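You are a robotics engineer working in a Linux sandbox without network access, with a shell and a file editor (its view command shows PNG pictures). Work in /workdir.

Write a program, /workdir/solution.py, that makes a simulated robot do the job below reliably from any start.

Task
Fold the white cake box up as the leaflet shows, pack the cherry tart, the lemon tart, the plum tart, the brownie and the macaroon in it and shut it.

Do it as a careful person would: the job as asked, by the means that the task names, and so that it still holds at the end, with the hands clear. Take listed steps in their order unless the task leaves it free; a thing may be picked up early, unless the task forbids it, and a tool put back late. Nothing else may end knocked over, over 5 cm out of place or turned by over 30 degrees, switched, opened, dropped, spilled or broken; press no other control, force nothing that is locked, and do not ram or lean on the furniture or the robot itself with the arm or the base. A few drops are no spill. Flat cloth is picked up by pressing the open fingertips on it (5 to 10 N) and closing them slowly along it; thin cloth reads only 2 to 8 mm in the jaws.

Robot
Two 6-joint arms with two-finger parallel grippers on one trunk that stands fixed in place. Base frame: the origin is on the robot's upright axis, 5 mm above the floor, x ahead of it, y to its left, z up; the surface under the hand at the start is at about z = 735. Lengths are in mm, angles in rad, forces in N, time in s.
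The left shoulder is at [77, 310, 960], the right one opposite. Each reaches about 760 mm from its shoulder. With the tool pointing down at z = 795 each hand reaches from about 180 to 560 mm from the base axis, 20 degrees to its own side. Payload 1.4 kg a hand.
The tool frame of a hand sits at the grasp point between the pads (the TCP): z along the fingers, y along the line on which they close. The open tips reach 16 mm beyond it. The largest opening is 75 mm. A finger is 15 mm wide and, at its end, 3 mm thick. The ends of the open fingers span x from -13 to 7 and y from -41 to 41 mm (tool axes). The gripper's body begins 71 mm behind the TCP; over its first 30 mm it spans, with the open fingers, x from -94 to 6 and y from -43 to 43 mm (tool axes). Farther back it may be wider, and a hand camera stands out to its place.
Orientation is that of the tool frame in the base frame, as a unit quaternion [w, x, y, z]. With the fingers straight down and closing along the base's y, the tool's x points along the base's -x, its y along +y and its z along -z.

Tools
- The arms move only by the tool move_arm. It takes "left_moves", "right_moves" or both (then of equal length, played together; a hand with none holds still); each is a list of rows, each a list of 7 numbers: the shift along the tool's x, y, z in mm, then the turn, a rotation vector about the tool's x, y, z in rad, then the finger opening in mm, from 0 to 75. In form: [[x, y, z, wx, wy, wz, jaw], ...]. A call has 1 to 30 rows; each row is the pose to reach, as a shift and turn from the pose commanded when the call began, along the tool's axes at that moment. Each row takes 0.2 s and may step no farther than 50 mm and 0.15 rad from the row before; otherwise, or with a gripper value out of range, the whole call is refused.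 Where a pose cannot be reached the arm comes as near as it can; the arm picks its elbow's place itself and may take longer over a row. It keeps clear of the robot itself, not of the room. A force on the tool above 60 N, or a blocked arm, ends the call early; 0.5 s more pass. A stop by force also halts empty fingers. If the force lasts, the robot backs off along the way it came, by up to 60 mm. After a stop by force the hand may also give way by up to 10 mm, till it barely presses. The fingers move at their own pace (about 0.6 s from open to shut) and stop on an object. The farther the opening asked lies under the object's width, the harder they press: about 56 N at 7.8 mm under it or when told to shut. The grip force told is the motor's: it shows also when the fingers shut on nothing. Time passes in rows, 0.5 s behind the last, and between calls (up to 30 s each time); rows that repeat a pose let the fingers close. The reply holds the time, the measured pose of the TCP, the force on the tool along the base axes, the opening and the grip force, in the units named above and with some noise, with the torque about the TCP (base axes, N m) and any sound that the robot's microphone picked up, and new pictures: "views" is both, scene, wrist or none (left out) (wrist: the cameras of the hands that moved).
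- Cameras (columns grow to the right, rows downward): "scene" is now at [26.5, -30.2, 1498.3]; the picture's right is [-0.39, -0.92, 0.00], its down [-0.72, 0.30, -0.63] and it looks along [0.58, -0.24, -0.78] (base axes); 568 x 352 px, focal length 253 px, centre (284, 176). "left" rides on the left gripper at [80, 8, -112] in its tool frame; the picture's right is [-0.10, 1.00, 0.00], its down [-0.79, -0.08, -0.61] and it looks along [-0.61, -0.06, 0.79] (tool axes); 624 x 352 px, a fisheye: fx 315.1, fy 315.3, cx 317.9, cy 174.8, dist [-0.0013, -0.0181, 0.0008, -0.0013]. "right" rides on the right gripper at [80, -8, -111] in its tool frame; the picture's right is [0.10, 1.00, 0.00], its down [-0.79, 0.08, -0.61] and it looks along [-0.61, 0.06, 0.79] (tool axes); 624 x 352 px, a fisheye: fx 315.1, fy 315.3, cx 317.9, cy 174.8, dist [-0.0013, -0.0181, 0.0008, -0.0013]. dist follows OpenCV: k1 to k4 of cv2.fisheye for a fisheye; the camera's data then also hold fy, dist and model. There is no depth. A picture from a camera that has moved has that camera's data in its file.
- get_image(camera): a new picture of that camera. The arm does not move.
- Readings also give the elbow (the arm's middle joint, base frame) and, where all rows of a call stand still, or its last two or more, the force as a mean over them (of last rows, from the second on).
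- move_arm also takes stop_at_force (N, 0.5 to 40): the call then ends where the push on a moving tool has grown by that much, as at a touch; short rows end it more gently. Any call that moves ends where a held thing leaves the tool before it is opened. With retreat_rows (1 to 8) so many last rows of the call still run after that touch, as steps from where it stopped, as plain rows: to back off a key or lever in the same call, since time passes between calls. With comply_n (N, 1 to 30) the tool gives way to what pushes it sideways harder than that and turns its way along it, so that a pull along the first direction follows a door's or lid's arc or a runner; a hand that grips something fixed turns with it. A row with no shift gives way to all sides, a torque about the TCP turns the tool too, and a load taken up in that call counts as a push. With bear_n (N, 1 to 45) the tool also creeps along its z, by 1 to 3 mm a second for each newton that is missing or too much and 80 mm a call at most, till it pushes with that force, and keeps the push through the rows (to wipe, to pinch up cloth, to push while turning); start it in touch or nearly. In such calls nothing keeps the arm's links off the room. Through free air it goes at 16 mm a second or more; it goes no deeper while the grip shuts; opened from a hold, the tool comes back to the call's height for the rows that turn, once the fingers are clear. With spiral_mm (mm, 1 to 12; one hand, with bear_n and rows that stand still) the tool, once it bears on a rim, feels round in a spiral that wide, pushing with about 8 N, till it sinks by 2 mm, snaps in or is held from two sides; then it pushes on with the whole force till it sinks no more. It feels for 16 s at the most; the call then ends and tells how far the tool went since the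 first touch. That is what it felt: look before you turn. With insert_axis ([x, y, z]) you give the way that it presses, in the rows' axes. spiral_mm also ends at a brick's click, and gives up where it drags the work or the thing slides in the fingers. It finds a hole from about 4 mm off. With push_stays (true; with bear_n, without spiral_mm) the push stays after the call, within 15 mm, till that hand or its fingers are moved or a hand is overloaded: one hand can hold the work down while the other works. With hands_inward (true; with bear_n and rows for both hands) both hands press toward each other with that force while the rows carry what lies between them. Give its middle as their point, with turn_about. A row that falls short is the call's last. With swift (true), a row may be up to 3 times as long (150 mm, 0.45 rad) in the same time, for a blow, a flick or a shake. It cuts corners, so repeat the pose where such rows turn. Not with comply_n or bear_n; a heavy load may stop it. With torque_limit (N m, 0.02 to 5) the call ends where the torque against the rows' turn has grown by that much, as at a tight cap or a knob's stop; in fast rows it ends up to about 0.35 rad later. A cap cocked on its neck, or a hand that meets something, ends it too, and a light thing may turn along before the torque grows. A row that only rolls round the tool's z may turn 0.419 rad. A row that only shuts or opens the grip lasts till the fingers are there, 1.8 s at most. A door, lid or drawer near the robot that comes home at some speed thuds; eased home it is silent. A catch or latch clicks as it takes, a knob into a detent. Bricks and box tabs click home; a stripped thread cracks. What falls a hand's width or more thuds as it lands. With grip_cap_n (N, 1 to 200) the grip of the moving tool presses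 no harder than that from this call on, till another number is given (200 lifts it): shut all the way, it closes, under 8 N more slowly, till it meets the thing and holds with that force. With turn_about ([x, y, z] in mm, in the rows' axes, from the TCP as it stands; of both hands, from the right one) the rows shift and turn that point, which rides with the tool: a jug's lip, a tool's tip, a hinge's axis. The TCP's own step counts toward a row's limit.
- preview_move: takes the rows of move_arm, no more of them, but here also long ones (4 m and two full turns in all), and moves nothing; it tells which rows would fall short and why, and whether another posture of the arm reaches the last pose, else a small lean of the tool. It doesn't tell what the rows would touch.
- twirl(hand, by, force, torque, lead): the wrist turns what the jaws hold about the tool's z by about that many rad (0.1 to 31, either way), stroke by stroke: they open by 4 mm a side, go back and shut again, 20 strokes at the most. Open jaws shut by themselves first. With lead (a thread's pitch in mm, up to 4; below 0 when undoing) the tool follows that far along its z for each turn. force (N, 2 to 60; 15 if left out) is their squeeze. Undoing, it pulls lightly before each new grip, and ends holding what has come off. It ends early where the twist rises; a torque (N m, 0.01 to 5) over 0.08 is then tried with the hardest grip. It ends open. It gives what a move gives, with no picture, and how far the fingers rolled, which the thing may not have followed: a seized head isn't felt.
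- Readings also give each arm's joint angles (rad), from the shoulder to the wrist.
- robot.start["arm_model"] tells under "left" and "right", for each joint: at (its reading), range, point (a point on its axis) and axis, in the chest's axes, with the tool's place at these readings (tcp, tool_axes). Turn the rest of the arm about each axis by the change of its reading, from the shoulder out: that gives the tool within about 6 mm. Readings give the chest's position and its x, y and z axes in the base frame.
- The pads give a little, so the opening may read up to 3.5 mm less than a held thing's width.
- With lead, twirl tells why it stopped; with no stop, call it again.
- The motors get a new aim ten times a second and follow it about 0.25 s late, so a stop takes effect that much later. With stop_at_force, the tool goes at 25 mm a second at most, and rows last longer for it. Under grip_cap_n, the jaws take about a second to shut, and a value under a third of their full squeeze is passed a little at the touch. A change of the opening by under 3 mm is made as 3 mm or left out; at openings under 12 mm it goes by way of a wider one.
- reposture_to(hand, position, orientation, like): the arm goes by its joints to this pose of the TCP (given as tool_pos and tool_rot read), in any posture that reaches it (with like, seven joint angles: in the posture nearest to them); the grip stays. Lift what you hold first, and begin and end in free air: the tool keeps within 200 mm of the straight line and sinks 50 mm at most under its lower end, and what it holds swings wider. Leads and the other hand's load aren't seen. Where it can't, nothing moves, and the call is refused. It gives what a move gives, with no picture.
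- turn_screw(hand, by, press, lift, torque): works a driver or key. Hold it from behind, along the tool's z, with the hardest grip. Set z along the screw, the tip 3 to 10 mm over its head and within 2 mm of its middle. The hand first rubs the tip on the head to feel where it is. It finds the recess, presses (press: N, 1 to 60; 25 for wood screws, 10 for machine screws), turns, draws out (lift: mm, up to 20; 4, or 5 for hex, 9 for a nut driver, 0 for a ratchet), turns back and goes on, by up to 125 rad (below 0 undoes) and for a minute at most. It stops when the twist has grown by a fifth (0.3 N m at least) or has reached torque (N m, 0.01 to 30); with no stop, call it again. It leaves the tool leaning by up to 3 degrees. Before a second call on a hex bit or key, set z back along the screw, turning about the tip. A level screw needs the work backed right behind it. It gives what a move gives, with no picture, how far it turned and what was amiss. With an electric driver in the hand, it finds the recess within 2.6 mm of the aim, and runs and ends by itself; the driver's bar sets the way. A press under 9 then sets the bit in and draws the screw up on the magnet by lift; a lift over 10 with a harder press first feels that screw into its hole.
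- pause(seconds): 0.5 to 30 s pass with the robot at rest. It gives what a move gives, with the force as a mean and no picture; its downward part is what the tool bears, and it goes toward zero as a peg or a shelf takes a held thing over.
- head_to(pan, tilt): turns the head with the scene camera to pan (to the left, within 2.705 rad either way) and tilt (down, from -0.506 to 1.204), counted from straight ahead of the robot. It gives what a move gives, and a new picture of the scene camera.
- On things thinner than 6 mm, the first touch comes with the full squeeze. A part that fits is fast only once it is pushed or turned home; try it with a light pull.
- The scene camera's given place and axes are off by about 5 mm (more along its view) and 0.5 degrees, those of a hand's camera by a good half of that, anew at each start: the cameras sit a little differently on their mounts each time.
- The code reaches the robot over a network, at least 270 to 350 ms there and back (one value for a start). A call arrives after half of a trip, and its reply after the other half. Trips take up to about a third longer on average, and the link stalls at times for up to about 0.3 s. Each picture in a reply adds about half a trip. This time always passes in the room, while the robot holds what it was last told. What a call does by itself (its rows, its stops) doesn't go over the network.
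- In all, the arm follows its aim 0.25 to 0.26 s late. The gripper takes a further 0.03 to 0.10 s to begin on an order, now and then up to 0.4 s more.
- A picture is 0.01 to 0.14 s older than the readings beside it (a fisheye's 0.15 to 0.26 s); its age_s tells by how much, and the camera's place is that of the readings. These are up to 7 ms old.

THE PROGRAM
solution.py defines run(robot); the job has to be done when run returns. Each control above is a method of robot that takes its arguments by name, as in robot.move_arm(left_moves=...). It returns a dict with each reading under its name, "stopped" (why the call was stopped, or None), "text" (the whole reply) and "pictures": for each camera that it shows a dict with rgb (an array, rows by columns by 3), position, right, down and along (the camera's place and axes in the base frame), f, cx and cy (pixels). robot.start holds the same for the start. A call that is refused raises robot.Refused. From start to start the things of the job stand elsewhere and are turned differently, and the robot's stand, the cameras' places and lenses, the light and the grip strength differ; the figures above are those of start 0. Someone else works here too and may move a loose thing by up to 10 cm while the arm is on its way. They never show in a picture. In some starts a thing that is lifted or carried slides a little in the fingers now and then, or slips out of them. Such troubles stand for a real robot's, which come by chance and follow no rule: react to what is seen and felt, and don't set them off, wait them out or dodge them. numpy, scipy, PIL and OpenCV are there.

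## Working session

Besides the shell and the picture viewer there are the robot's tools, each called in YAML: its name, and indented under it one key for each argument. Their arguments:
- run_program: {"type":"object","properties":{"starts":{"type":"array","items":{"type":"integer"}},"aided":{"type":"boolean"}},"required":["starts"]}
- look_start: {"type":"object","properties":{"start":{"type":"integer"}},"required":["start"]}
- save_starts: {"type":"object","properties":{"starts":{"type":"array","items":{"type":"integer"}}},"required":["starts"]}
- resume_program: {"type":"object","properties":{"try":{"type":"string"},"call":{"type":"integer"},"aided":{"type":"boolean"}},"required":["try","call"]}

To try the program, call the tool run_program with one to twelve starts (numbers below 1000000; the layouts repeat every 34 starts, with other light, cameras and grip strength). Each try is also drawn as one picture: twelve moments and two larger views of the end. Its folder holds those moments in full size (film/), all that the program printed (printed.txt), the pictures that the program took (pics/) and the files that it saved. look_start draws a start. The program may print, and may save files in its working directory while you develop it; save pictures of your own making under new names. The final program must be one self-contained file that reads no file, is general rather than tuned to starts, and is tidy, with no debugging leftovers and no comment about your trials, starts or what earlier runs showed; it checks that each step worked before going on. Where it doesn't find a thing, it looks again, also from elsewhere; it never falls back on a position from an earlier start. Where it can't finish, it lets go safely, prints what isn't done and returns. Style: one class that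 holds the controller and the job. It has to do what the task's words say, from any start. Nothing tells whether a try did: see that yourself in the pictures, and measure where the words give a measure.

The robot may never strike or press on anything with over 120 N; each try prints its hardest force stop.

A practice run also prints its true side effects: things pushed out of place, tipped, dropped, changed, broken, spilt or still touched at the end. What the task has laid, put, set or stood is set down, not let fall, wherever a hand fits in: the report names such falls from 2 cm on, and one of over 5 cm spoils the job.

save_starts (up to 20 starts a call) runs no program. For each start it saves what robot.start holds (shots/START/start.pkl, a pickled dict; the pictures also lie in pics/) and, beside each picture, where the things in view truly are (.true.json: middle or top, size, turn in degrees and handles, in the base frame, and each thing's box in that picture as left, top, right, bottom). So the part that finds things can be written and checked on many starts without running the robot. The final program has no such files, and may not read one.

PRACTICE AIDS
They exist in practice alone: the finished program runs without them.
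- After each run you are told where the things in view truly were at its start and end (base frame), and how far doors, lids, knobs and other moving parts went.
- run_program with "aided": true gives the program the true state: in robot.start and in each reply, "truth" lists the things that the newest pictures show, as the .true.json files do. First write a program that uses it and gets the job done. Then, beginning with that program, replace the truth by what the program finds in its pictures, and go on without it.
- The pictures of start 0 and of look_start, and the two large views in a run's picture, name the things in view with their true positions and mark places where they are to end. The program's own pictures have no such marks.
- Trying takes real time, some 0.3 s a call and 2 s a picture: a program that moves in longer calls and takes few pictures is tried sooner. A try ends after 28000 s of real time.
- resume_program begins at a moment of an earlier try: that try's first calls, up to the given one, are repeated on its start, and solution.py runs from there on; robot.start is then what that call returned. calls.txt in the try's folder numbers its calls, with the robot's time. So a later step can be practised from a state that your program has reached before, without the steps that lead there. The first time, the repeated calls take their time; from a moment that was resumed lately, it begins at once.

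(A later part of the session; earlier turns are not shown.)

```bash
cd /workdir && cat dev/p0_head.py dev/p4_fold.py
```

```text
"""Folds the cake box as its leaflet shows, packs the five pastries in it and shuts it.

Lengths are in mm and poses are 4x4 matrices. The box frame has its origin on the table under the
middle of the box's floor, u towards the box's right side, v towards its back and z up.
"""
import re
from collections import namedtuple
from contextlib import suppress
from functools import partial
from itertools import product

import cv2
import numpy as np
from scipy.spatial import ConvexHull
from scipy.spatial.distance import cdist
from scipy.spatial.transform import Rotation

HANDS = ('left', 'right')
OTHER = {'left': 'right', 'right': 'left'}
UP = np.array([0., 0., 1.])


def rotation(vector):
    return cv2.Rodrigues(np.asarray(vector, float))[0]


def rotvec(matrix):
    return Rotation.from_matrix(matrix).as_rotvec()


def unit(v):
    v = np.asarray(v, float)
    return v / (np.linalg.norm(v, axis=-1, keepdims=True) + 1e-12)


def about(axis, degrees):
    return rotation(unit(axis) * np.radians(degrees))


def pose(R=np.eye(3), p=(0, 0, 0)):
    M = np.eye(4)
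    M[:3, :3], M[:3, 3] = R, p
    return M


def inverse(M):
    return pose(M[:3, :3].T, -M[:3, :3].T @ M[:3, 3])


def apply(M, points):
    return np.asarray(points, float) @ M[:3, :3].T + M[:3, 3]


def nudged(M, twist):
    """The pose shifted by twist[:3] and turned on the spot by twist[3:]."""
    return pose(rotation(twist[3:]) @ M[:3, :3], M[:3, 3] + twist[:3])


def gap(A, B):
    """The twist that nudges pose A into pose B."""
    return np.r_[B[:3, 3] - A[:3, 3], rotvec(B[:3, :3] @ A[:3, :3].T)]


def inside(polygon, points):
    a = np.asarray(polygon, float)
    b = np.roll(a, -1, 0)
    x, y = points[:, 0, None], points[:, 1, None]
    cross = (b[:, 0] - a[:, 0]) * (y - a[:, 1]) / (b[:, 1] - a[:, 1] + 1e-12) + a[:, 0]
    return (((a[:, 1] > y) != (b[:, 1] > y)) & (x < cross)).sum(1) % 2 == 1


def project(picture, points):
    """Pixels of points that are given in the camera's own frame."""
    x, y, z = points[..., 0], points[..., 1], points[..., 2]
    if picture.get('model') == 'fisheye':
        r = np.hypot(x, y) + 1e-9
        angle = np.arctan2(r, z)
        scale = angle * np.polyval([*picture['dist'][::-1], 1], np.minimum(angle, 1.4) ** 2) / r
    else:
        scale = 1 / np.maximum(z, 1.)
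    return np.stack([picture['cx'] + picture['f'] * scale * x,
                     picture['cy'] + picture.get('fy', picture['f']) * scale * y], -1)


def rays(picture, pixels):
    """Unit rays through pixels, in the camera's own frame."""
    pixels = np.asarray(pixels, float)
    x = (pixels[..., 0] - picture['cx']) / picture['f']
    y = (pixels[..., 1] - picture['cy']) / picture.get('fy', picture['f'])
    if picture.get('model') != 'fisheye':
        return unit(np.stack([x, y, np.ones_like(x)], -1))
    angle = r = np.hypot(x, y) + 1e-9
    for _ in range(6):
        angle = r / np.polyval([*picture['dist'][::-1], 1], angle ** 2)
    return np.stack([np.sin(angle) * x / r, np.sin(angle) * y / r, np.cos(angle)], -1)


def sample(image, pixels):
    pixels = np.asarray(pixels, np.float32)
    return cv2.remap(image, pixels[..., 0], pixels[..., 1], cv2.INTER_LINEAR, borderMode=cv2.BORDER_REPLICATE)


def corners(low, high):
    return np.array([[x, y, z] for x in (low[0], high[0]) for y in (low[1], high[1]) for z in (low[2], high[2])], float)


def filled(vertices):
    """Points along the edges of a convex body."""
    pairs = np.unique(np.sort(ConvexHull(vertices).simplices[:, [[0, 1], [1, 2], [2, 0]]].reshape(-1, 2)), axis=0)
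    return np.unique(np.vstack([np.linspace(a, b, int(np.linalg.norm(b - a) / 18) + 2) for a, b in vertices[pairs]]), axis=0)


def finer(path, parts):
    """The path with each leg cut into parts."""
    path = np.array(path, float)
    return np.vstack([path[:1], *np.linspace(path[:-1], path[1:], parts + 1, axis=1)[:, 1:]])


def polar(radius, degrees):
    return radius * np.array([np.cos(np.radians(degrees)), np.sin(np.radians(degrees))])


def wrapped(radians):
    return (radians + np.pi) % (2 * np.pi) - np.pi


# A grid of places (x, y) on and around the table, CELL apart.
CELL = 4.
GRID = np.stack(np.meshgrid(np.arange(0, 1100, CELL), np.arange(-900, 760, CELL), indexing='ij'), -1)


def cells(points):
    """Column and row of places in the grid."""
    return (np.asarray(points)[..., 1::-1] - GRID[0, 0, ::-1]) / CELL


def disc(radius):
    return cv2.getStructuringElement(cv2.MORPH_ELLIPSE, (2 * radius + 1,) * 2)


def grown(mask, radius):
    return cv2.dilate(mask.astype(np.uint8), disc(radius)) > 0


def opened(mask, radius):
    return grown(~grown(~mask, radius), radius)


def depth(mask):
    """For each cell of the grid how far it lies inside the mask."""
    inner, outer = (cv2.distanceTransform(part.astype(np.uint8), cv2.DIST_L2, 5) for part in (mask, ~mask))
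    return CELL * (inner - outer)


def largest_patch(mask):
    count, labels = cv2.connectedComponents(mask.astype(np.uint8))
    return mask & (labels == np.bincount(labels.ravel(), mask.ravel(), count).argmax())


def convex(mask):
    if not mask.any():
        return mask
    return cv2.fillConvexPoly(mask.astype(np.uint8), cv2.convexHull(np.argwhere(mask)[:, ::-1].astype(np.int32)), 1) > 0


def beyond_edge(score):
    """The cells beyond the straight line that cuts the most negative score off the near side of the grid."""
    def cut(degrees):
        steps = ((GRID @ polar(1, degrees) + 900) / CELL).astype(int)
        total = np.cumsum(np.bincount(steps.ravel(), score.ravel()))
        return total.min(), steps > total.argmin()

    return min(map(cut, range(-50, 51)), key=lambda option: option[0])[1]


def blank_panels():
    """name: (parent, point on the crease, direction away from the crease, outline), on the flat blank."""
    def both(half):
        return half + [(-u, v) for u, v in half[::-1]]

    panels = {
        'floor': (None, None, None, both([(96.5, -86.5), (96.5, 86.5)])),
        'front': ('floor', (0, -86.5), (0, -1), both([(97.7, -127.7), (97.7, -86.5)])),
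        'top': ('front', (0, -127.7), (0, -1), both([(93.7, -134.5), (93.7, -127.7)])),
        'inner': ('top', (0, -134.5), (0, -1), both([(37.5, -173.4), (37.5, -176.1), (72, -176.1), (72, -173.4),
                                                     (91.7, -173.4), (93, -134.5)])),
        'back': ('floor', (0, 86.5), (0, 1), both([(96.5, 86.5), (96.5, 127.5)])),
        'lid': ('back', (0, 127.5), (0, 1), both([(92.3, 127.5), (92.3, 290.5)])),
        'flap': ('lid', (0, 290.5), (0, 1), both([(86.2, 290.5), (75.2, 323.5)]))}
    for name, s in (('R', 1), ('L', -1)):
        def mirrored(points):
            return [(s * u, v) for u, v in points][::s]

        panels['side' + name] = ('floor', (s * 96.5, 0), (s, 0), mirrored(
            [(96.5, -83.2), (137.5, -83.2), (137.5, 83.2), (96.5, 83.2)]))
        panels['fear' + name] = ('side' + name, (s * 117, -83.2), (0, -1), mirrored(
            [(99.8, -135.3), (124.3, -135.3), (135.4, -117.5), (135.4, -83.2), (99.8, -83.2)]))
        panels['bear' + name] = ('side' + name, (s * 117, 83.2), (0, 1), mirrored(
            [(99.5, 83.2), (135.4, 83.2), (135.4, 112.7), (124.3, 130.8), (99.5, 130.8)]))
        panels['wing' + name] = ('lid', (s * 92.3, 209), (s, 0), mirrored(
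            [(92.3, 132), (102, 135.8), (111, 145.2), (118.3, 155.8), (124.8, 170), (124.8, 271), (92.3, 284)]))
    return panels


CARD = 3.
PANELS = blank_panels()
NAMES = list(PANELS)
LENGTH = {name: ((np.array(outline) - point) @ away).max() for name, (_, point, away, outline) in PANELS.items() if point}
LENGTH['inner'] = 39.
SLOTS = [[(s * 36.5, -77.6), (s * 72.8, -77.6), (s * 72.8, -81.4), (s * 36.5, -81.4)][::s] for s in (1, -1)]


def turned_body(*rings, sides=16):
    """Points round a body, from its rings (radius, height)."""
    return np.array([[*polar(radius, (k + .5) * 360 / sides), z] for radius, z in rings for k in range(sides)])


# For each pastry its width, its body and the part of it that shows its own colour.
Pastry = namedtuple('Pastry', 'width body face')
TART = Pastry(46, turned_body((19, 0), (23, 20)), turned_body((17, 20)))
PASTRIES = {'cherry tart': TART, 'lemon tart': TART, 'plum tart': TART,
            'brownie': Pastry(40, *[turned_body((28, 0), (28, 24), sides=4)] * 2),
            'macaroon': Pastry(42, *[turned_body((20, 0), (21, 6), (18, 16), (10, 23), (1, 25))] * 2)}

# The thickness of their board, the height at which they are carried, and places (u, v) for them in the box.
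BOARD, CARRY = 12., 62.
BERTHS = [(-49, 38), (-49, -32), (49, 38), (49, -32), (0, 3), (0, 44), (0, -38), (-56, 3), (56, 3)]

# Colours against the white card's, as logarithms of red to green, green to blue and brightness: means and spreads.
COLOURS = {'cherry tart': ((1.1, 0, -1.2), (.3, .27, .35)),
           'lemon tart': ((.19, 1.2, -.5), (.06, .27, .35)),
           'plum tart': ((.48, -.4, -1.1), (.15, .25, .35)),
           'brownie': ((.25, .1, -1.15), (.05, .06, .35)),
           'macaroon': ((.13, .24, -.1), (.045, .05, .3)),
           'crust': ((.23, .48, -.4), (.05, .1, .35)),
           'board': ((.29, .33, -.75), (.055, .09, .35)),
           'table': ((-.25, .1, -.7), (.12, .08, .45)),
           'grey': ((0, 0, -.5), (.04, .05, .7))}
IN_GLARE = {'cherry tart': ('plum tart', 'brownie'), 'plum tart': ('brownie',), 'lemon tart': ('macaroon',)}

# The right arm at zero angles, from the chest; the left one is its mirror image.
AXIS_POINTS = np.array([[60, -300, 0], [80, -300, 0], [80, -300, 264], [20, -300, 509], [20, -300, 583],
                        [20, -300, 583]], float)
AXES = np.array([[0, 0, 1], [0, 1, 0], [0, 1, 0], [0, 1, 0], [1, 0, 0], [0, 1, 0]], float)
TOOL = pose(about([1, 0, 0], -90), [64, -133.7, 583])
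MIRROR = {'right': np.eye(4), 'left': np.diag([1., -1, 1, 1])}
SHOULDER = {hand: apply(MIRROR[hand], AXIS_POINTS[0]) for hand in HANDS}
SPAN = np.array([[-2.58, -1.53, .3, -1.535, .04, -2.055], [3.01, 2.05, 3.05, 1.535, 3.1, 2.055]])
STIFFNESS = np.array([68, 68, 68, 8.5, 8.5, 8.5]) * 1000
MOST_GIVE = .35
JOINT_LAG = np.array([.005, .011, .010, .008, .008, .008])

# In the tool frame: one finger with the jaws shut, the rest of the hand, and the end of the fingers.
FINGER = np.array([[6.5, 0, 16], [6.5, 2.5, 16], [-5.5, 0, 16], [-5.5, 2.5, 16], [7, 0, -66], [7, 25, -66],
                   [7, 25, -50], [7, 8, -12], [-56, 0, -36], [-56, 20, -40], [-94, 0, -55], [-94, 25, -55]], float)
BODY = [corners((-94, -45, -100), (7, 45, -62)), corners((-78, -34, -190), (-10, 34, -100)),
        corners((-10, -22, -126), (95, 22, -98))]
FILLED = [filled(part) for part in [FINGER] + BODY]
TIP = np.array([.5, 0, 16])

# A waypoint: true pose, jaw opening, the push to exert there (force and moment) and speed in mm a second.
Way = namedtuple('Way', 'pose jaw push speed', defaults=(None, np.zeros(6), None))

# How a hand stands to a crease: which way round, where along it, and how far it leans to its camera's side.
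Stance = namedtuple('Stance', 'hand flip along pitch')

# How a hand presses on the card: where in the box frame, with what heading, and how far it leans to its camera's side.
Hold = namedtuple('Hold', 'hand u v heading pitch')

# How a hand holds a pastry: the place of its foot, the way the fingers point, how far they lean and fall short of its middle.
Grasp = namedtuple('Grasp', 'x y z heading pitch short')

# A stroke presses this hard (N), at first with this share on the outer finger, and rolls this far. A crease keeps the share
# SET of what it was bent beyond FLEX. A flap counts as flat below FLAT, and its edge slides on a finger beyond STEEP (degrees).
PRESS, SHARE, TILT, SET, FLEX, FLAT, STEEP = 24., .6, 32., .62, 14., 8., 96.

# For each kind of flap the angle to bend it to, and the angle at which it has to rest afterwards.
FOLDS = {'side': (163, 77), 'top': (135, 52), 'front': (84, 26), 'wing': (158, 80), 'flap': (112, 48)}

# Angles and spreads of the creases that the locked front wall holds.
LOCKED = {'front': (89, 1), 'top': (88, 1), 'inner': (91, 1), 'sideR': (88.5, 1), 'sideL': (88.5, 1), 'fearR': (90, 1), 'fearL': (90, 1)}

# Angles from which to start looking for a panel that hangs on another one of unknown angle.
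GUESSES = {'inner': (0, 30, 57, 99), 'lid': (0, 15, 30, 45, 60, 95)}

# Room to spare for a hand: no more than AMPLE is looked for, and with less than ENOUGH the box is moved.
AMPLE, ENOUGH = 20., 4.

# Where the hands wait, and the place of the box (x, y, yaw) at which both arms reach best round it.
PARKED = {hand: Way(pose(np.diag([-1., 1, -1]), [250, y, 1000]), 75.) for hand, y in zip(HANDS, (480, -480))}
WORKPLACE = np.array([415, -75, np.radians(185)])

# A step of the job and the creases that it bends: plan() gives its room and how the hands stand, do() takes the latter.
Step = namedtuple('Step', 'what creases plan do')

# Layout of the filter's state: the box's pose, each arm's joint offsets and remaining pose error,
# the scene camera's pose error and the angles of the creases (degrees).
BOX, PLACE = slice(0, 6), [0, 1, 5]
OFFSETS = {'left': slice(6, 12), 'right': slice(18, 24)}
SLACK = {'left': slice(12, 18), 'right': slice(24, 30), 'scene': slice(30, 36)}
CREASE = {name: 35 + i for i, name in enumerate(NAMES) if i}
SLACK_SD = np.array([1.5, 1.5, 1.5, .006, .006, .006])


class Trouble(Exception):
    """A step that could not be done."""

    # ------------------------------------------------------------------ placing fingers at a crease

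    def crease(self, name, along=0.):
        """A frame on the underside of a panel's crease: x along it, y away from the parent, z up from the parent."""
        parent, point, away, _ = PANELS[name]
        R = np.array([[away[1], -away[0], 0], [*away, 0], UP]).T
        return self.box() @ self.panel_poses()[parent] @ pose(R, [*point, 0]) @ pose(p=[along, 0, 0])

    @staticmethod
    def fingertip(frame, stance, point, tilt, jaw, force=(0, 0), offset=0.):
        """The end of the fingers at a point (out, up) from a crease, exerting a force (out, up) there.

        The jaws close across the crease, and the tilt raises the outer finger. The offset tells how far
        outward from the middle of the jaws the point lies.
        """
        R = about([1, 0, 0], tilt)
        point, force = np.array([stance.along, *point]), frame[:3, 1:3] @ force
        M = (frame @ pose(R @ about([0, 1, 0], -stance.flip * stance.pitch), point + .1 * abs(stance.pitch) * R[:, 2])
             @ pose(np.diag([-stance.flip, stance.flip, -1.]), [0, -offset, 0]) @ pose(p=-TIP))
        return Way(M, float(np.clip(jaw, 0, 75)), np.r_[force, np.cross(apply(frame, point) - M[:3, 3], force)])

    def astride(self, frame, stance, inset, tilt, jaw, height=0., press=0., share=0.):
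        """The inner fingertip on the card inside a crease, the outer one beyond it, where it bears a share of the press."""
        way = self.fingertip(frame, stance, (-inset - 2.5, CARD + height), tilt, jaw, (0, -press), -jaw / 2 - 2.5)
< truncated lines 332-469 >
...    """Both open fingertips on the card, or at a height above it."""
        frame = self.box() @ pose(about(UP, hold.heading), [hold.u, hold.v, CARD])
        return self.fingertip(frame, Stance(hold.hand, -1, 0, hold.pitch), (0, height), 0, 75, (0, -press))

    def hold_down(self, hold):
        at = partial(self.holding, hold)
        self.hover(hold.hand, lambda: at(65))
        self.move(**{hold.hand: [at(65), at(6), at(-1)._replace(speed=30), at(0, PRESS)]}, speed=100, hold=1)

    def lift_off(self, hand):
        """Stops pressing, opens the jaws if they grip, and parks the hand."""
        way, width = self.goal[hand], self.reading[hand + '_gripper_width']
        jaw = min(width + 18, 75.) if width > 3 else way.jaw
        if way.push.any() or jaw > way.jaw + 3:
            self.move(**{hand: [way._replace(jaw=jaw), way._replace(jaw=jaw, push=way.push / 6), Way(way.pose, jaw)]}, hold=1)
        self.park(hand)

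    # ------------------------------------------------------------------ the ears

    def ear_ways(self, name, stance):
        """The back of the inner finger hooks the ear round, the jaws pinch it to its side wall and let it go."""
        side = PANELS[name][0]
        frame, sense = self.crease(side), -np.prod(np.sign(PANELS[name][1]))
        flare = LENGTH[side] * np.cos(np.radians(np.clip(self.angle(side), 75, 90)))

        def at(inner, outer, beyond, height=12):
            return self.astride(frame, stance._replace(along=sense * (83.2 + beyond)), inner, 0, inner + outer, height)

        pinch, end = 6.5 if name.startswith('bear') else 22.5, 52 - .3 * stance.pitch
        path = finer([(-17 - flare, 29 + flare, end), (2 - flare, 10 + flare, end), (16, 10 + flare, end - 6),
                      (28, 10 + flare, end - 21), (33, 9 + flare, 5), (28, 4, -18), (pinch, 1.5, -28)], 3)
        away = finer([path[-1], (30, 2, -24), (52, 2, -20)], 3)
        return (at(*path[0], 62), [at(*point) for point in path],
                [at(*point) for point in away] + [at(52, 16, -20), at(52, 16, -20, 62), at(37, 38, 5, 75)])

    def ear_stances(self, name):
        """A stance at the ear for one hand, and a hold on the card for the other."""
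        points, ways, holds = self.obstacles(box=False), {}, {}
        aside = -45 * np.sign(PANELS[name][1][0])
        places = {'left': (-60, -115) if name.startswith('bear') else (-162,),
                  'right': (190,) if name.startswith('bear') else (60, 115)}
        for hand, heading in zip(HANDS, (-90, 90)):
            options = [Hold(hand, u, v, heading + turn, pitch)
                       for pitch, u, v, turn in product((38, 25), (0, aside), places[hand], (0, -30, 30)) if v > -160 or not turn]
            holds[OTHER[hand]] = options
        alone, chosen = {}, {}

        def hold_room(stance, hold):
            held = self.holding(hold, 0, PRESS)
            if hold not in alone:
                alone[hold] = self.room(hold.hand, [held, self.holding(hold, 65)], points)
            return min(alone[hold], self.room(stance.hand, ways[stance], points, held) - 8) if alone[hold] > 0 else alone[hold]

        def room(stance):
            above, sweep, away = self.ear_ways(name, stance)
            ways[stance] = [away[-3], away[-1], *sweep[::6], above]
            least = self.room(stance.hand, ways[stance], points)
            if least > 0:
                least, chosen[stance] = self.roomiest(holds[stance.hand], partial(hold_room, stance))
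            return least

        least, stance = self.roomiest(self.stances(('right', 'left'), [0], (20, 30, 10)), room)
        return least, (chosen.get(stance), stance)

    def fold_ear(self, name, choice):
        hold, stance = choice
        hand, enough = stance.hand, 85 if name.startswith('bear') else 66
        for each in HANDS:
            self.calibrate(each)
        self.park(hand)
        self.hold_down(hold)
        for _ in range(3):
            if self.angle(name) < enough:
                self.hover(hand, lambda: self.ear_ways(name, stance)[0])
                above, sweep, away = self.ear_ways(name, stance)
                self.move(**{hand: [above] + sweep}, speed=60, hold=5, grip=10)
                reply = self.move(**{hand: away}, speed=80, hold=2, grip=200, views='both')
                self.loosen(**{name: (enough + 8, 8)})
                self.see(reply, PANELS[name][0], name)
        if self.angle(name) < enough:
            raise Trouble('an ear springs back too far')
        self.park(hand)
        self.lift_off(hold.hand)

    # ------------------------------------------------------------------ the front wall

    def roll_ways(self, stance):
        """With the outer fingertip braced at the front wall's foot, the inner one levels the inner wall and rolls it over."""
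        frame = self.crease('front')

        def at(lean, jaw, foot=(4, 0), force=(0, 0)):
            return self.fingertip(frame, stance, foot, -lean, jaw, force, jaw / 2 + 2.5)

        level = [at(62, 60, (32, 8)), at(62, 60, (8, 1)), at(62, 60, force=(-5, -8)),
                 *(at(*point, force=(-12, -12)) for point in finer([(62, 60), (51, 57), (42, 60)], 3)), at(42, 60, force=(-8, -20))]
        path = finer([(42, 60), (35, 54), (30, 47), (26, 39), (22, 31), (17, 23)], 3)
        return at(56, 60, (62, 40)), level, [at(*point, force=(-5, -30)) for point in path]

    def upright(self, stance):
        """The room and the stance for the same hand when it stands upright over the front wall."""
        return self.roomiest([stance._replace(pitch=stance.pitch + more) for more in (0, 8, 16, 24)], lambda option: min(
            self.ease(stance.hand, self.fingertip(self.crease('front'), option, (-4, z), 0, 40)) for z in (4, 70)))

    def roll_stances(self):
        """Stances of the hand that holds the front wall up and of the one that rolls the inner wall over."""
        frame, points = self.crease('front'), self.obstacles(box=False)

        def room(pair):
            holder, roller = pair
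            at = partial(self.astride, frame, holder, 34)
            held = at(TILT + 4, 52, press=PRESS)
            least = self.room(holder.hand, [held, at(0, 75, press=PRESS), at(0, 75, 90)], points)
            if least < 0:
                return least
            above, _, roll = self.roll_ways(roller)
            return min(least, self.room(roller.hand, [above, *roll[::5]], points, held), self.upright(roller)[0])

        return self.roomiest([(holder, roller) for roller in self.stances(['left'], (45, -45), (0, 12, 24))
                              for holder in self.stances(['right'], [-50 * np.sign(roller.along)], (12, 0, 22))], room)

    def level_inner_wall(self, holder, roller):
        """Brings the rolling hand on to the wall that the other holds up. The box gives way a little, as both hands feel."""
        above = self.roll_ways(roller)[0]
        self.see(self.travel(roller.hand, above.pose, above.jaw, hold=2, views='both'), 'top')
        above, level, _ = self.roll_ways(roller)
        pivot = apply(self.tool(holder.hand), TIP)
        self.move(**{roller.hand: [above] + level}, speed=60, hold=1)
        shift = apply(self.tool(holder.hand), TIP) - pivot
        tips = apply(self.tool(roller.hand), TIP + np.outer([-.5, .5], [0, level[-1].jaw, 0])) - shift
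        turn = min(0., apply(inverse(self.crease('front')), tips)[:, 1].max()) / (roller.along - holder.along)
        self.x[PLACE] = *(pivot + shift + rotation(turn * UP) @ (self.x[:3] - pivot))[:2], self.x[5] + turn

    def roll_down(self, holder, roller):
        """One hand holds the front wall up while the other rolls the inner wall down over the ears, and stays there."""
        hand = roller.hand
        self.park(hand)
        _, held = self.bend('front', holder, FOLDS['front'][0])
        self.loosen(front=(81, 3), fearR=(93, 6), fearL=(93, 6))
        self.level_inner_wall(holder, roller); rep(self,'left','front',*WATCH)
        _, level, roll = self.roll_ways(roller)
        held = partial(self.astride, self.crease('front'), *held.args[1:])
        back = partial(self.astride, self.crease('front'), holder, 48, TILT)
        self.move(**{holder.hand: [held(TILT, 66, press=PRESS), held(TILT, 66, press=3), held(TILT, 70, 2), back(75, 2),
                                   back(75, press=PRESS), back(60, press=PRESS)]}, speed=50, hold=2, grip=10); rep(self,'left','front',*WATCH)
        for _ in range(3):
            self.move(**{hand: roll}, speed=45, hold=3, grip=40); rep(self,'left','front',*WATCH)
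            if self.reading[hand + '_gripper_width'] < roll[-1].jaw + 6:
                break
            self.move(**{hand: roll[::-2] + level[:-3:-1]}, speed=45, hold=3); rep(self,'left','front',*WATCH)
        else:
            self.move(**{hand: level[::-1]}, speed=60)
            raise Trouble('the inner wall jams on the ears')
        self.move(**{hand: [roll[-1]._replace(push=roll[-1].push / 3)],
                     holder.hand: [*[back(75, press=PRESS)] * 3, back(75, press=6), back(75, 4), held(TILT, 75, 70)]}, speed=80); rep(self,'left','front',*WATCH)
        self.loosen(**LOCKED)
        self.park(holder.hand)

    def squeeze_home(self, stance):
        """The jaws squeeze and rock the double wall till its tabs are over their slots, then ease off and draw them down.

        While they squeeze hard, the fingertips stay well above the inner wall's foot, where they would get caught.
        """
        def at(height, tilt, jaw, press=0., out=-3.4):
            return self.fingertip(frame, stance, (out, height), tilt, jaw, (0, -press))

        hand, frame = stance.hand, self.crease('front')
        self.move(**{hand: [*[at(13, -2, 36, out=-14)] * 4, at(13, -2, 0)]}, speed=70, hold=6, grip=200); rep(self,'left','front',*WATCH)
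        for _ in range(3):
            if self.reading[hand + '_gripper_width'] > 9.5:
                rocking = ((-7, 5), (-7, 5), (0, 15), (10, 20), (10, 20), (10, 20), (0, 5))
                ways = [at(13, tilt, 0, press) for tilt, press in rocking]
                self.move(**{hand: [way for way in ways if self.solve(hand, way.pose, leeway=.1) is not None]}, speed=45, hold=1); rep(self,'left','front',*WATCH)
        for press in (3, 9):
            if self.clicks < 2:
                self.move(**{hand: [at(13 - press / 3, 1, 0, press)]}, hold=4, grip=1); rep(self,'left','front',*WATCH)
        ways = [*[at(9, 0, 0)] * 2, *[at(11, 0, 75)] * 5, at(70, 0, 75)]
        self.see(self.move(**{hand: ways}, speed=80, hold=2, grip=9, views='both'), 'front', 'inner'); rep(self,'left','front',*WATCH)

    def press_home(self):
        """Both open fingertips press on the top of the double wall, over its tabs, if a hand has room for that."""
        def room(option):
            return self.room(option.hand, [self.holding(option, 42, 15), self.holding(option, 75)], points)

        points = self.obstacles(box=False)
        least, hold = self.roomiest([Hold(hand, 0, -80, heading, pitch)
                                     for pitch, hand, heading in product((0, 12, 24), HANDS, (90, -90))], room)
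        if least > 0:
            at = partial(self.holding, hold)
            self.park(OTHER[hold.hand])
            self.hover(hold.hand, lambda: at(75))
            self.move(**{hold.hand: [at(75), at(48), at(42)._replace(speed=30), *[at(42, 15)] * 4, at(42), at(75)]}, speed=80); rep(self,hold.hand,'front',*WATCH)

    def double_wall(self, pair):
        """Rolls the inner wall down, if it is not, and locks its tabs in the floor."""
        def over(height):
            return self.fingertip(self.crease('front'), stance, (-12, height), 0, 50)

        holder, roller = pair
        stance = self.upright(roller)[1]
        if self.clicks < 2:
            if self.angle('front') + self.angle('top') + self.angle('inner') > 245:
                self.park(holder.hand)
                self.hover(roller.hand, lambda: over(70))
                self.move(**{roller.hand: [over(70), over(13)]}, speed=80)
            else:
                self.roll_down(holder, roller)
            self.squeeze_home(stance)
        if self.clicks or self.angle('front') > 80:
            self.press_home()
        if self.clicks < 2:
            raise Trouble('the tabs did not click home')
        self.loosen(**LOCKED)
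        self.rims = self.rim_points(locked=True)

    # ------------------------------------------------------------------ the back wall

    def raise_ways(self, wing, stance):
        """A hand takes the lid by a wing, swings it up about the back crease, lets it back to where it rests and leaves."""
        hinge, frame = self.crease('back'), self.crease(wing)

        def at(angle, lift=0., jaw=0., height=11.):
            swung = hinge @ pose(about([1, 0, 0], max(0., angle - self.angle('back')))) @ inverse(hinge) @ frame
            return self.fingertip(swung, stance, (0, height), 0, jaw, (0, lift))

        swing = finer([(0, 0), (12, 7), (28, 7), (56, 4), (85, 4), (85, 4), (60, 2), (35, 0)], 3)
        return [at(0, 0, 40, 62), at(0, 0, 40), *[at(0)] * 5], [at(*point) for point in swing], [*[at(35, 0, 36)] * 4, at(35, 0, 36, 70)]

    def raise_stances(self):
        """A hold on the floor for the left hand, and a wing with a stance at it for the right one."""
        points, chosen = self.obstacles(box=False), {}

        def room(option):
            take, swing, leave = self.raise_ways(*option)
            least = self.room('right', [take[0], *swing[::6], leave[-1]], points)
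            if least > 0:
                aside = -30 * np.sign(PANELS[option[0]][1][0])
                holds = [Hold('left', aside, v, heading, pitch) for v in (40, 25) for pitch in (30, 38) for heading in (-90, -60, -120)]
                own, chosen[option] = self.roomiest(holds, lambda hold: self.room(
                    'left', [self.holding(hold, 0, PRESS)], points, swing[12]) if self.ease('left', self.holding(hold, 65)) > 0 else -1)
                least = min(least, own)
            return least

        options = [(wing, Stance('right', flip, 9 * side, flip * side * backward))
                   for backward in (33, 24) for wing, side in (('wingR', 1), ('wingL', -1)) for flip in (1, -1)]
        least, option = self.roomiest(options, room)
        return least, (chosen.get(option), option)

    def raise_back(self, choice):
        hold, option = choice
        self.park('right')
        self.hold_down(hold)
        self.hover('right', lambda: self.raise_ways(*option)[0][0])
        take, swing, leave = self.raise_ways(*option)
        self.move(right=take + swing, speed=60, grip=30)
        reply = self.move(right=leave, speed=80, hold=2, grip=200, views='both')
        self.loosen(back=(35, 8))
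        self.see(reply, 'back')
        if self.angle('back') + self.angle('lid') < 27:
            raise Trouble('the back wall did not come up')
        self.park('right')
        self.lift_off('left')
```

```bash
cd /workdir && sed -n 22,170p dev/p4_fold.py
```

```text
    def astride(self, frame, stance, inset, tilt, jaw, height=0., press=0., share=0.):
        """The inner fingertip on the card inside a crease, the outer one beyond it, where it bears a share of the press."""
        way = self.fingertip(frame, stance, (-inset - 2.5, CARD + height), tilt, jaw, (0, -press), -jaw / 2 - 2.5)
        return way._replace(push=way.push - np.r_[0, 0, 0, share * press * jaw * frame[:3, 0]])

    @staticmethod
    def stances(hands, alongs, pitches):
        """All stances of these kinds, those from early in each list first."""
        stances = [Stance(*kind) for kind in product(hands, (1, -1), alongs, pitches)]
        return sorted(stances, key=lambda s: 3 * hands.index(s.hand) + .7 * alongs.index(s.along) + 2 * pitches.index(s.pitch))

    def hover(self, hand, make):
        """Brings a hand to the waypoint that make() gives and looks, till the box is seen to have stayed."""
        for _ in range(4):
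            way = make()
            self.see(self.travel(hand, way.pose, way.jaw, hold=2, views='both', grip=200))
            if np.linalg.norm(gap(way.pose, make().pose) * [1, 1, .3, 100, 100, 100]) < 15:
                return
        raise Trouble('the box keeps moving')

    # ------------------------------------------------------------------ bending a flap against a braced finger

    def profile(self, name):
        """Length and angle of a flap out to the corner that a finger takes; how far out and up the flap reaches."""
        poses = self.panel_poses()
        to_crease = inverse(self.crease(name)) @ self.box()
        chain = {'top': ('top', 'inner'), 'front': ('front', 'top', 'inner')}.get(name, (name,))
        ends = [apply(to_crease @ poses[part], [*(np.add(PANELS[part][1], LENGTH[part] * np.array(PANELS[part][2]))), CARD / 2])
                for part in chain]
        y, z = ends[int(name == 'top' or name == 'front' and self.angle(name) < FLAT)][1:] - [0, CARD / 2]
        return np.hypot(y, z), np.degrees(np.arctan2(z, y)), max(0., *(end[1] for end in ends)), max(end[2] for end in ends)

    @staticmethod
    def stroke(length, inset, start, target):
        """Tilts, jaw openings and flap angles of a stroke.

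        The hand first rolls the flap up without sliding on its edge; if the flap is then steep enough
        to slide, the jaws close on to the target.
        """
        def edge(angle, tilt):
            """The opening at which the outer finger touches the flap, and how far up the finger its edge lies."""
            root = polar(CARD / 2, angle - 90 - tilt) + polar(inset + 2.5, -tilt) + polar(CARD / 2, -90 - tilt)
            end = root + polar(length, angle - tilt)
            at_tip = root[0] + (end[0] - root[0]) * np.clip(-root[1] / (end[1] - root[1] + 1e-9), 0, 1)
            return max(end[0], at_tip if angle > 90 else 0) - 2.5, end[1]

        first = -np.degrees(np.arctan2(CARD, length + inset + 6)) if start < FLAT else 0.
        path, angle, grip = [], start, edge(start, first)[1]
        for tilt in np.linspace(first, TILT, 9):
            while angle < min(target, 88 + tilt) and edge(angle + .5, tilt)[1] <= grip:
                angle += .5
            path.append((tilt, edge(angle, tilt)[0], angle))
        if angle > STEEP:
            path += [(TILT, edge(step, TILT)[0], step) for step in np.linspace(angle, target, int(abs(target - angle) / 9) + 2)[1:]]
        return path

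    def flap_stance(self, name):
        frame, points = self.crease(name), self.obstacles(box=False)

        def room(stance):
            at = partial(self.astride, frame, stance, 36)
            ways = [self.astride(frame, stance, 22, -4, 75, press=PRESS, share=SHARE), at(TILT, 18, press=PRESS),
                    at(TILT, 60, press=PRESS), at(0, 75, 75)]
            least = self.room(stance.hand, ways, points)
            return least + 12 * (least > 8 and not stance.pitch)

        alongs = {'side': (0, -25, 25, -50, 50), 'wing': (0, -25, 25), 'flap': (0, -25, 25)}.get(name[:4], (0,))
        return self.roomiest(self.stances(('right', 'left'), alongs, (0, 12, 22)), room)

    def side_stance(self, pick):
        """Of the sides still to be folded, the one that pick (max or min) takes by its room."""
        names = sorted(('sideR', 'sideL'), key=self.angle)
        plans = {name: self.flap_stance(name) for name in names[:1 + int(self.angle(names[1]) < 74)]}
        name = pick(sorted(plans, reverse=True), key=lambda each: min(plans[each][0], AMPLE))
        return plans[name][0], (name, plans[name][1])

    def bend(self, name, stance, target, misses=0):
        """One stroke on a flap, which stays held. Returns the angle planned and the maker of the waypoints.

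        A low flap is lifted by friction on its edge, so the outer fingertip bears on the table while the jaws close.
        The top of the front wall is pinched gently, or the crease next to it would bend in its stead.
        """
        def plan():
            length, start, extent, height = self.profile(name)
            inset = min(48. if name == 'front' else 36., 68 - extent)
            path = self.stroke(length, inset, max(0., start), target + start - self.angle(name))
            at = partial(self.astride, self.crease(name), stance, inset)
            return path, at, at(0, 75, max(height + 20, 58))

        hand, low = stance.hand, name != 'front' and self.angle(name) < (FLAT if name == 'top' else 18)
        if np.linalg.norm(gap(self.goal[hand].pose, plan()[2].pose) * [1, 1, .3, 100, 100, 100]) > 25:
            self.hover(hand, lambda: plan()[2])
        path, at, above = plan()
        tilt, width, share = -3. * low, path[0][1], low * (SHARE + (0, .2, -.15)[misses % 3])
        firm = low and name != 'top' and self.off_trunk(hand, at(tilt, 75, press=PRESS + 6, share=share)) > 2
        pressing = partial(at, press=PRESS + 6 * firm)
        ways = [above, at(tilt, 75, 5), at(tilt, 75, -1)._replace(speed=30), pressing(tilt, 75, share=share)]
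        ways = [way._replace(speed=way.speed or 100) for way in ways]
        if low:
            ways += [ways[-1], *[ways[-1]._replace(jaw=width - 11)] * 10, pressing(-2, 75, share=share / 2)._replace(jaw=width - 14),
                     pressing(0, 72)._replace(jaw=width - 14)]
        else:
            ways += [pressing(0, width)._replace(jaw=width - 9)] * 5
        _, last_jaw, last_angle = path[-1]
        reached = last_angle - path[0][2] + self.angle(name)
        through = reached > target - 3
        for step, jaw, angle in path[1:]:
            pinch = jaw - (15 if low else 9) * (angle < last_angle - 5 or not through)
            ways.append(pressing(step, jaw)._replace(jaw=float(np.clip(pinch, last_jaw * through, 75))))
        self.move(**{hand: ways}, speed=45, hold=8 if through else 1, grip=(8 if name == 'top' else 13 + 3 * low) * 1.1 ** min(misses, 4))
        return reached, at

    def unbend(self, hand, at, height):
        """Lets a bent flap go, rises and takes pictures."""
        jaw = self.reading[hand + '_gripper_width']
        ways = [at(TILT - 4, min(jaw + 15, 75), press=PRESS), at(TILT / 2, min(max(jaw + 15, 65), 75), press=PRESS / 2),
                at(0, 75, press=8), at(0, 75, 3), at(0, 75, height)]
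        return self.move(**{hand: ways}, speed=90, hold=2, grip=200, views='both')

    def fold_flap(self, name, stance):
        """Strokes a flap till it is seen to rest steeply enough."""
        target, enough = FOLDS[name.rstrip('RL')]
        self.calibrate(stance.hand)
        self.park(OTHER[stance.hand])
        misses = 0
        for _ in range(12):
            before = self.angle(name)
            if before >= enough or misses > 3:
                break
            reached, at = self.bend(name, stance, target, misses + self.failures * (before < FLAT))
            reply = self.unbend(stance.hand, at, 90 if name == 'front' else 65)
            self.loosen(**{name: (max(before, SET * (min(reached, 145) - FLEX)), 8)})
            self.see(reply, name, highest=self.angle(name) + 16)
            misses = (misses + 1) * (self.angle(name) < max(before + 2, FLAT))
        if self.angle(name) < enough:
            raise Trouble('a flap springs back too far')

    # ------------------------------------------------------------------ holding the card down

    def holding(self, hold, height=0., press=0.):
        """Both open fingertips on the card, or at a height above it."""
        frame = self.box() @ pose(about(UP, hold.heading), [hold.u, hold.v, CARD])
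        return self.fingertip(frame, Stance(hold.hand, -1, 0, hold.pitch), (0, height), 0, 75, (0, -press))

    def hold_down(self, hold):
        at = partial(self.holding, hold)
        self.hover(hold.hand, lambda: at(65))
        self.move(**{hold.hand: [at(65), at(6), at(-1)._replace(speed=30), at(0, PRESS)]}, speed=100, hold=1)
```

```bash
cd /workdir && cat dev/p1_arm.py
```

```text
class CakeBoxPacker:
    def __init__(self, robot):
        self.robot = robot
        self.reading = dict(robot.start)
        self.chest = np.array([0, 0, robot.start['chest position'][2]])
        self.mount = {hand: np.zeros(3) for hand in HANDS}
        self.x = np.zeros(35 + len(NAMES))
        offsets = [.015, .025, .025, .035, .035, .05]
        self.P = np.diag(np.r_[[300, 300, 12, .001, .001, 2], offsets, SLACK_SD, offsets, SLACK_SD,
                               [5, 5, 7, .009, .009, .009], [.01] * (len(NAMES) - 1)] ** 2)
        self.x[[*PLACE, 2]] = *WORKPLACE, 740.
        self.aim, self.goal = {}, {}
        for hand in HANDS:
            self.aim[hand], self.goal[hand] = self.joints(hand), Way(self.tool(hand), 75.)
        self.rims = self.rim_points()
        self.skin = self.skin_points()
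        self.hulls = [ConvexHull(part).equations for part in [FINGER] + BODY]
        self.scenery = {}
        self.table = self.free = np.full(GRID.shape[:2], 100, np.float32)
        self.calibrated, self.adrift = set(), set()
        self.board = np.zeros(GRID.shape[:2], bool)
        self.white, self.loose, self.packed = {}, {}, {}
        self.clicks = self.failures = 0

    # ------------------------------------------------------------------ kinematics

    def forward(self, hand, q):
        """The tool's pose at these joint angles, the Jacobian, and a point on each joint's axis."""
        R, t = np.eye(3), self.chest
        points, axes = np.empty((6, 3)), np.empty((6, 3))
        for i in range(6):
            points[i], axes[i] = R @ AXIS_POINTS[i] + t, R @ AXES[i]
            R = R @ rotation(AXES[i] * q[i])
            t = points[i] - R @ AXIS_POINTS[i]
        mirror = MIRROR[hand]
        tool = mirror @ pose(R, t) @ TOOL @ mirror
        points, axes = apply(mirror, points), apply(mirror, axes) * mirror[1, 1]
        return tool, np.vstack([np.cross(axes, tool[:3, 3] - points).T, axes.T]), points

    def solve(self, hand, target, leeway=0.):
        """The joint readings that truly put the tool at the target; None if there are none."""
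        M = MIRROR[hand] @ nudged(target, -self.x[SLACK[hand]]) @ MIRROR[hand] @ inverse(TOOL)
        wrist = apply(M, AXIS_POINTS[5]) - self.chest - AXIS_POINTS[0]
        swing = np.arctan2(wrist[1], wrist[0])
        R = rotation(-swing * UP) @ M[:3, :3]
        pitch, bend, roll = np.arctan2(R[0, 1], R[2, 1]), np.arccos(np.clip(R[1, 1], -1, 1)), np.arctan2(R[1, 0], -R[1, 2])
        pitch = (pitch + np.pi / 2) % (2 * np.pi) - np.pi / 2
        out, up = np.hypot(*wrist[:2]) - 20 - 74 * np.sin(pitch), wrist[2] - 74 * np.cos(pitch)
        upper, fore, kink = 264., np.hypot(60, 245), np.arctan2(60, 245)
        cosine = (out ** 2 + up ** 2 - upper ** 2 - fore ** 2) / (2 * upper * fore)
        if abs(cosine) > 1:
            return None
        elbow = np.arccos(cosine)
        shoulder = np.arctan2(out, up) - np.arctan2(fore * np.sin(elbow), upper + fore * cosine)
        q = np.array([swing, shoulder, elbow + kink, pitch - shoulder - elbow - kink, bend, roll]) - self.x[OFFSETS[hand]]
        return q if np.all((q > SPAN[0] - leeway) & (q < SPAN[1] + leeway)) else None

    def joints(self, hand):
        return np.delete(self.reading[hand + '_joint angles'], 2)

    def read_tool(self, hand):
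        return pose(self.forward(hand, self.joints(hand))[0][:3, :3], self.reading[hand + '_tool_pos'])

    def tool(self, hand, x=None):
        """Where the tool truly is, as far as the filter knows."""
        x = self.x if x is None else x
        q = self.joints(hand)
        bent = gap(self.forward(hand, q)[0], self.forward(hand, q + x[OFFSETS[hand]])[0])
        return nudged(nudged(self.read_tool(hand), bent), x[SLACK[hand]])

    # ------------------------------------------------------------------ motion

    def call(self, name, **arguments):
        before = {hand: self.read_tool(hand) for hand in HANDS}
        reply = getattr(self.robot, name)(**arguments)
        self.reading.update(reply)
        self.clicks += sum(line.count('click') for line in reply['text'].splitlines() if line.startswith('heard'))
        for hand in HANDS:
            moved = gap(before[hand], self.read_tool(hand))
            keep = np.exp(-np.linalg.norm(moved[:3]) / 200 - np.linalg.norm(moved[3:]))
            part = SLACK[hand]
            self.x[part] *= keep
            self.P[part] *= keep
            self.P[:, part] *= keep
            self.P[part, part] += np.diag((1 - keep ** 2) * SLACK_SD ** 2)
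        return reply

    def rows(self, hand, ways, speed):
        """Waypoints cut into steps of one row each."""
        rows, here = [], self.goal[hand]
        for way in ways:
            way = way._replace(jaw=here.jaw if way.jaw is None else way.jaw)
            twist, stride = gap(here.pose, way.pose), .2 * (way.speed or speed)
            count = int(np.ceil(max(np.linalg.norm(twist[:3]) / min(stride, 40), np.abs(way.push - here.push)[:3].max() / 8,
                                    np.linalg.norm(twist[3:]) / min(.12, stride / 120), 1)))
            rows += [Way(nudged(here.pose, twist * share), way.jaw, here.push + (way.push - here.push) * share)
                     for share in np.arange(1, count + 1) / count]
            here = way
        return rows

    def give(self, hand, q, push):
        """How far the soft joints give under a push."""
        return push @ self.forward(hand, q)[1] / STIFFNESS if push.any() else np.zeros(6)

    def sprung(self, hand, q, push):
        """The command under which the joints rest at q and exert the push, or as much of it as they may."""
        give = self.give(hand, q, push)
        return q + give * MOST_GIVE / max(MOST_GIVE, *np.abs(give))

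    def aims(self, hand, rows):
        """The joint angles to command for the rows, each joint led by its friction."""
        aims, at, lead = [], self.joints(hand), 0.
        for row in rows:
            q = self.solve(hand, row.pose, leeway=.1)
            if q is None:
                raise Trouble(f'the {hand} arm cannot reach a pose')
            want = np.clip((q - at) / .003, -1, 1)
            lead = np.where(np.abs(want) > .1, want, .6 * lead)
            at = np.clip(at, q + (lead - 1) * JOINT_LAG, q + (lead + 1) * JOINT_LAG)
            aims.append(self.sprung(hand, q, row.push) + lead * JOINT_LAG)
        return np.clip(aims, SPAN[0] + .004, SPAN[1] - .004)

    def move(self, speed=200., hold=0, views=None, grip=None, slips=4, **ways):
        """Takes one or both hands through their waypoints, and holds the last for some rows.

        The robot stops when the card slides out of a grip; the move is then taken up again, so many times at most.
        """
        rows = {hand: self.rows(hand, way, speed) for hand, way in ways.items()}
        count = max(map(len, rows.values())) + hold
        rows = {hand: own + own[-1:] * (count - len(own)) for hand, own in rows.items()}
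        aims = {hand: np.vstack([self.aim[hand], self.aims(hand, own)]) for hand, own in rows.items()}
        poses = {hand: [self.forward(hand, q)[0] for q in own] for hand, own in aims.items()}
        places = [0.]
        for k in range(count):
            size = np.max([np.linalg.norm(gap(own[k], own[k + 1]).reshape(2, 3), axis=1) / [48, .144] for own in poses.values()])
            places += list(np.linspace(k, k + 1, int(size) + 2)[1:])
        for first in range(1, len(places), 30):
            part = places[first:first + 30]
            arguments = {'views': views} if views and part[-1] == count else {}
            if grip:
                arguments['grip_cap_n'] = grip
            sent = {hand: np.transpose([np.interp(part, range(count + 1), own) for own in aims[hand].T]) for hand in rows}
            for hand in rows:
                back = inverse(self.forward(hand, self.aim[hand])[0])
                moves = [back @ self.forward(hand, q)[0] for q in sent[hand]]
                arguments[hand + '_moves'] = [[*map(float, M[:3, 3]), *map(float, rotvec(M[:3, :3])),
                                               float(rows[hand][int(np.ceil(place)) - 1].jaw)] for M, place in zip(moves, part)]
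            reply = self.call('move_arm', **arguments)
            for hand in rows:
                self.aim[hand], self.goal[hand] = sent[hand][-1], rows[hand][int(np.ceil(part[-1])) - 1]
            if reply['stopped'] or 'out of reach' in reply['text']:
                rest = {hand: [way] for hand, way in self.goal.items() if way.push.any()}
                for hand in HANDS if reply['stopped'] else rows:
                    self.aim[hand], self.goal[hand] = self.joints(hand), Way(self.tool(hand), self.goal[hand].jaw)
                    self.adrift.add(hand)
                slip = re.search(r'row (\d+).*left the tool', reply['stopped'] or '')
                if not (slip and slips):
                    raise Trouble(f"a move ended early ({reply['stopped'] or 'out of reach'})")
                done = min(int(part[int(slip[1]) - 1]), count - 1)
                return self.move(speed, 0, views, grip, slips - 1, **rest | {hand: own[done:] for hand, own in rows.items()})
        return reply

    # ------------------------------------------------------------------ keeping clear

    @staticmethod
    def skin_points():
        """Points all over the flat blank, for each panel."""
        skin = {}
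        for name, (_, _, _, outline) in PANELS.items():
            low, high = np.min(outline, 0) + .5, np.max(outline, 0) - .5
            grid = np.stack(np.meshgrid(*(np.linspace(a, b, int((b - a) / 11) + 2) for a, b in zip(low, high))), -1)
            grid = grid.reshape(-1, 2)[inside(outline, grid.reshape(-1, 2))]
            skin[name] = np.c_[grid, np.full(len(grid), CARD / 2)]
        return skin

    def box_points(self, x=None):
        box = self.box(x)
        return np.vstack([apply(box @ M, self.skin[name]) for name, M in self.panel_poses(x).items()])

    def arm_points(self, hand, way=None):
        """Points all over a hand and points along its arm's links: as they are now, or at a waypoint."""
        q = self.joints(hand) if way is None else self.solve(hand, way.pose, leeway=.1)
        tool, _, joints = self.forward(hand, q + self.x[OFFSETS[hand]])
        finger = FILLED[0] + [0, (way or self.goal[hand]).jaw / 2, 0]
        return (apply(tool, np.vstack([finger, finger * [1, -1, 1], *FILLED[1:]])),
                np.linspace(joints[1:4], joints[2:5], 6).reshape(-1, 3))

    def off_trunk(self, hand, way):
        """How far from the trunk the hand is commanded at a waypoint."""
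        q = self.solve(hand, way.pose, leeway=.1)
        if q is None:
            return -1000.
        x, y, z = (apply(self.forward(hand, self.sprung(hand, q, way.push))[0], np.vstack(self.hand_parts(way.jaw))) - self.chest).T
        return np.max([x - 178, np.minimum(z + 50, x - 110), np.abs(y) - 470], 0).min()

    def clearance(self, hand, way, points, other=None):
        """How far a hand and its arm stay from the points, the trunk and the other arm (at a waypoint, if given)."""
        to_trunk = self.off_trunk(hand, way)
        if to_trunk < -100:
            return to_trunk
        other_parts, other_links = self.arm_points(OTHER[hand], other)
        local = apply(inverse(way.pose), np.vstack([points, other_parts]))
        local = local[np.abs(local - [0, 0, -87]).max(1) < 170]
        finger = np.c_[local[:, 0], np.abs(local[:, 1]) - way.jaw / 2, local[:, 2]]
        room = [(own @ hull[:, :3].T + hull[:, 3]).max(1).min(initial=60)
                for own, hull in zip([finger] + [local] * len(BODY), self.hulls)]
        parts, links = self.arm_points(hand, way)
        high = points[points[:, 2] > links[:, 2].min() - 110]
        room += [cdist(links, high).min(initial=110) - 50, cdist(links, other_links).min() - 100,
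                 cdist(links, other_parts).min() - 55, cdist(parts, other_links).min() - 55]
        return min(to_trunk, *room)

    def ease(self, hand, way):
        """How far a waypoint lies inside the arm's reach, roughly in mm."""
        q = self.solve(hand, way.pose)
        if q is None:
            return -1000.
        both = np.array([q, self.sprung(hand, q, way.push)])
        to_stretch = 516 * (1 - np.cos((both[:, 2].min() - .24) / 2))
        to_stops = np.minimum(both - SPAN[0], SPAN[1] - both) - [.03, .03, .03, .03, .08, .03]
        return min(1.5 * (to_stretch - 2), 300 * to_stops.min(), 23 + 130 * (MOST_GIVE - np.abs(self.give(hand, q, way.push)).max()))

    def room(self, hand, ways, points, other=None):
        """The least ease and clearance along waypoints, and table under the fingertips where they press down.

        The other hand is taken to be parked, or at the waypoint given.
        """
        least = 1000.
        for way in ways:
            least = min(least, self.ease(hand, way))
            if way.push[2] < -10:
                tips = apply(way.pose, TIP + np.outer([-.5, .5], [0, way.jaw, 0]))
                least = min(least, sample(self.table, cells(tips)[None]).min())
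            if least < 0:
                return least
        for way in ways:
            least = min(least, self.clearance(hand, way, points, other or PARKED[OTHER[hand]]))
            if least < 0:
                break
        return least

    def roomiest(self, options, room):
        """The first option with ample room (a later one after failures), else the one with the most: its room and itself."""
        best, ample = (-1000., None), 0
        for option in options:
            own = room(option)
            if own > min(best[0], AMPLE):
                best = (own, option)
            ample += own > AMPLE
            if ample > self.failures:
                break
        return best

    def obstacles(self, box=True):
        points = np.vstack([np.zeros((0, 3)), *self.scenery.values(), *([self.box_points(), self.contents()] if box else [])])
        return points[points[:, 2] > self.x[2] + 6]

    def lifted(self, hand, M, height):
        """The pose raised, and drawn in towards the shoulder as far as its reach needs."""
        inward = unit((SHOULDER[hand] - M[:3, 3]) * [1, 1, 0])
        for shift in (0, 1, -1, 2, -2, 3, 4, 6):
            raised = pose(p=height * (UP + shift * inward / 8)) @ M
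            if not height or self.ease(hand, Way(raised)) > 0:
                return raised
        return None

    def route(self, hand, target, jaw):
        """Waypoints up, across and down to the target that keep as clear of everything as can be."""
        here, points, routes = self.goal[hand], self.obstacles(), []
        for level in self.x[2] + np.array([45, 90, 140, 200, 260, 320]):
            ends = [self.lifted(hand, M, max(0., level - M[2, 3])) for M in (here.pose, target)]
            a, b = (None if M is None else self.solve(hand, M, leeway=.1) for M in ends)
            if a is None or b is None:
                continue
            across = [Way(nudged(self.forward(hand, q + self.x[OFFSETS[hand]])[0], self.x[SLACK[hand]]), jaw)
                      for q in np.linspace(a, b, int(np.abs(b - a).max() / .08) + 2)]
            lowest = min(apply(way.pose, np.vstack(self.hand_parts(jaw)))[:, 2].min() for way in across) - self.x[2]
            room = min(lowest, *(self.clearance(hand, way, points) for way in across))
            routes.append((room, [Way(ends[0], here.jaw), *across[1:], Way(target, jaw, speed=120)]))
            if room > 18:
                break
        room, ways = max(routes, key=lambda route: route[0], default=(-1, None))
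        if room < 0:
            raise Trouble(f'there is no clear way for the {hand} hand')
        return ways

    def travel(self, hand, target, jaw=None, **options):
        jaw = self.goal[hand].jaw if jaw is None else jaw
        return self.move(**{hand: self.route(hand, target, jaw)}, **options)

    def park(self, *hands):
        """Takes hands out of the way. After a stop, which shifts an arm's command, that is set anew."""
        for hand in hands:
            if np.abs(gap(self.goal[hand].pose, PARKED[hand].pose)).max() > .01:
                self.travel(hand, PARKED[hand].pose, 75., grip=200)
            if hand in self.adrift:
                tool = self.forward(hand, self.aim[hand])[0]
                self.call('reposture_to', hand=hand, position=tool[:3, 3].tolist(), like=np.insert(self.aim[hand], 2, 0).tolist(),
                          orientation=np.roll(Rotation.from_matrix(tool[:3, :3]).as_quat(), 1).tolist())
                self.adrift.remove(hand)

    @staticmethod
    def downward(hand, point, roll=0., lean=0.):
        """Axes of a hand over a point: its camera turned by roll from the shoulder's side, its fingers leaning away."""
        out = unit((point - SHOULDER[hand]) * [1, 1, 0])
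        across = np.cross(UP, out)
        return about(across, -lean) @ about(UP, roll) @ np.array([-out, across, -UP]).T

    def vantage(self, hand, point, distance, rolls=(0, 40, -40, 80, -80)):
        """A clear pose from which the hand's camera sees the point, just above the fingertips."""
        points = self.obstacles()
        for lean in (0, 15, -15, 30, 45, 58):
            for roll in rolls:
                R = self.downward(hand, point, roll, lean)
                M = pose(R, point - R @ ([80, 0, -112] + distance * unit([-.52, 0, 1])))
                if self.room(hand, [Way(M, 75.)], points) > 12:
                    return M
        raise Trouble(f'the {hand} camera cannot be brought to look at a place')
```

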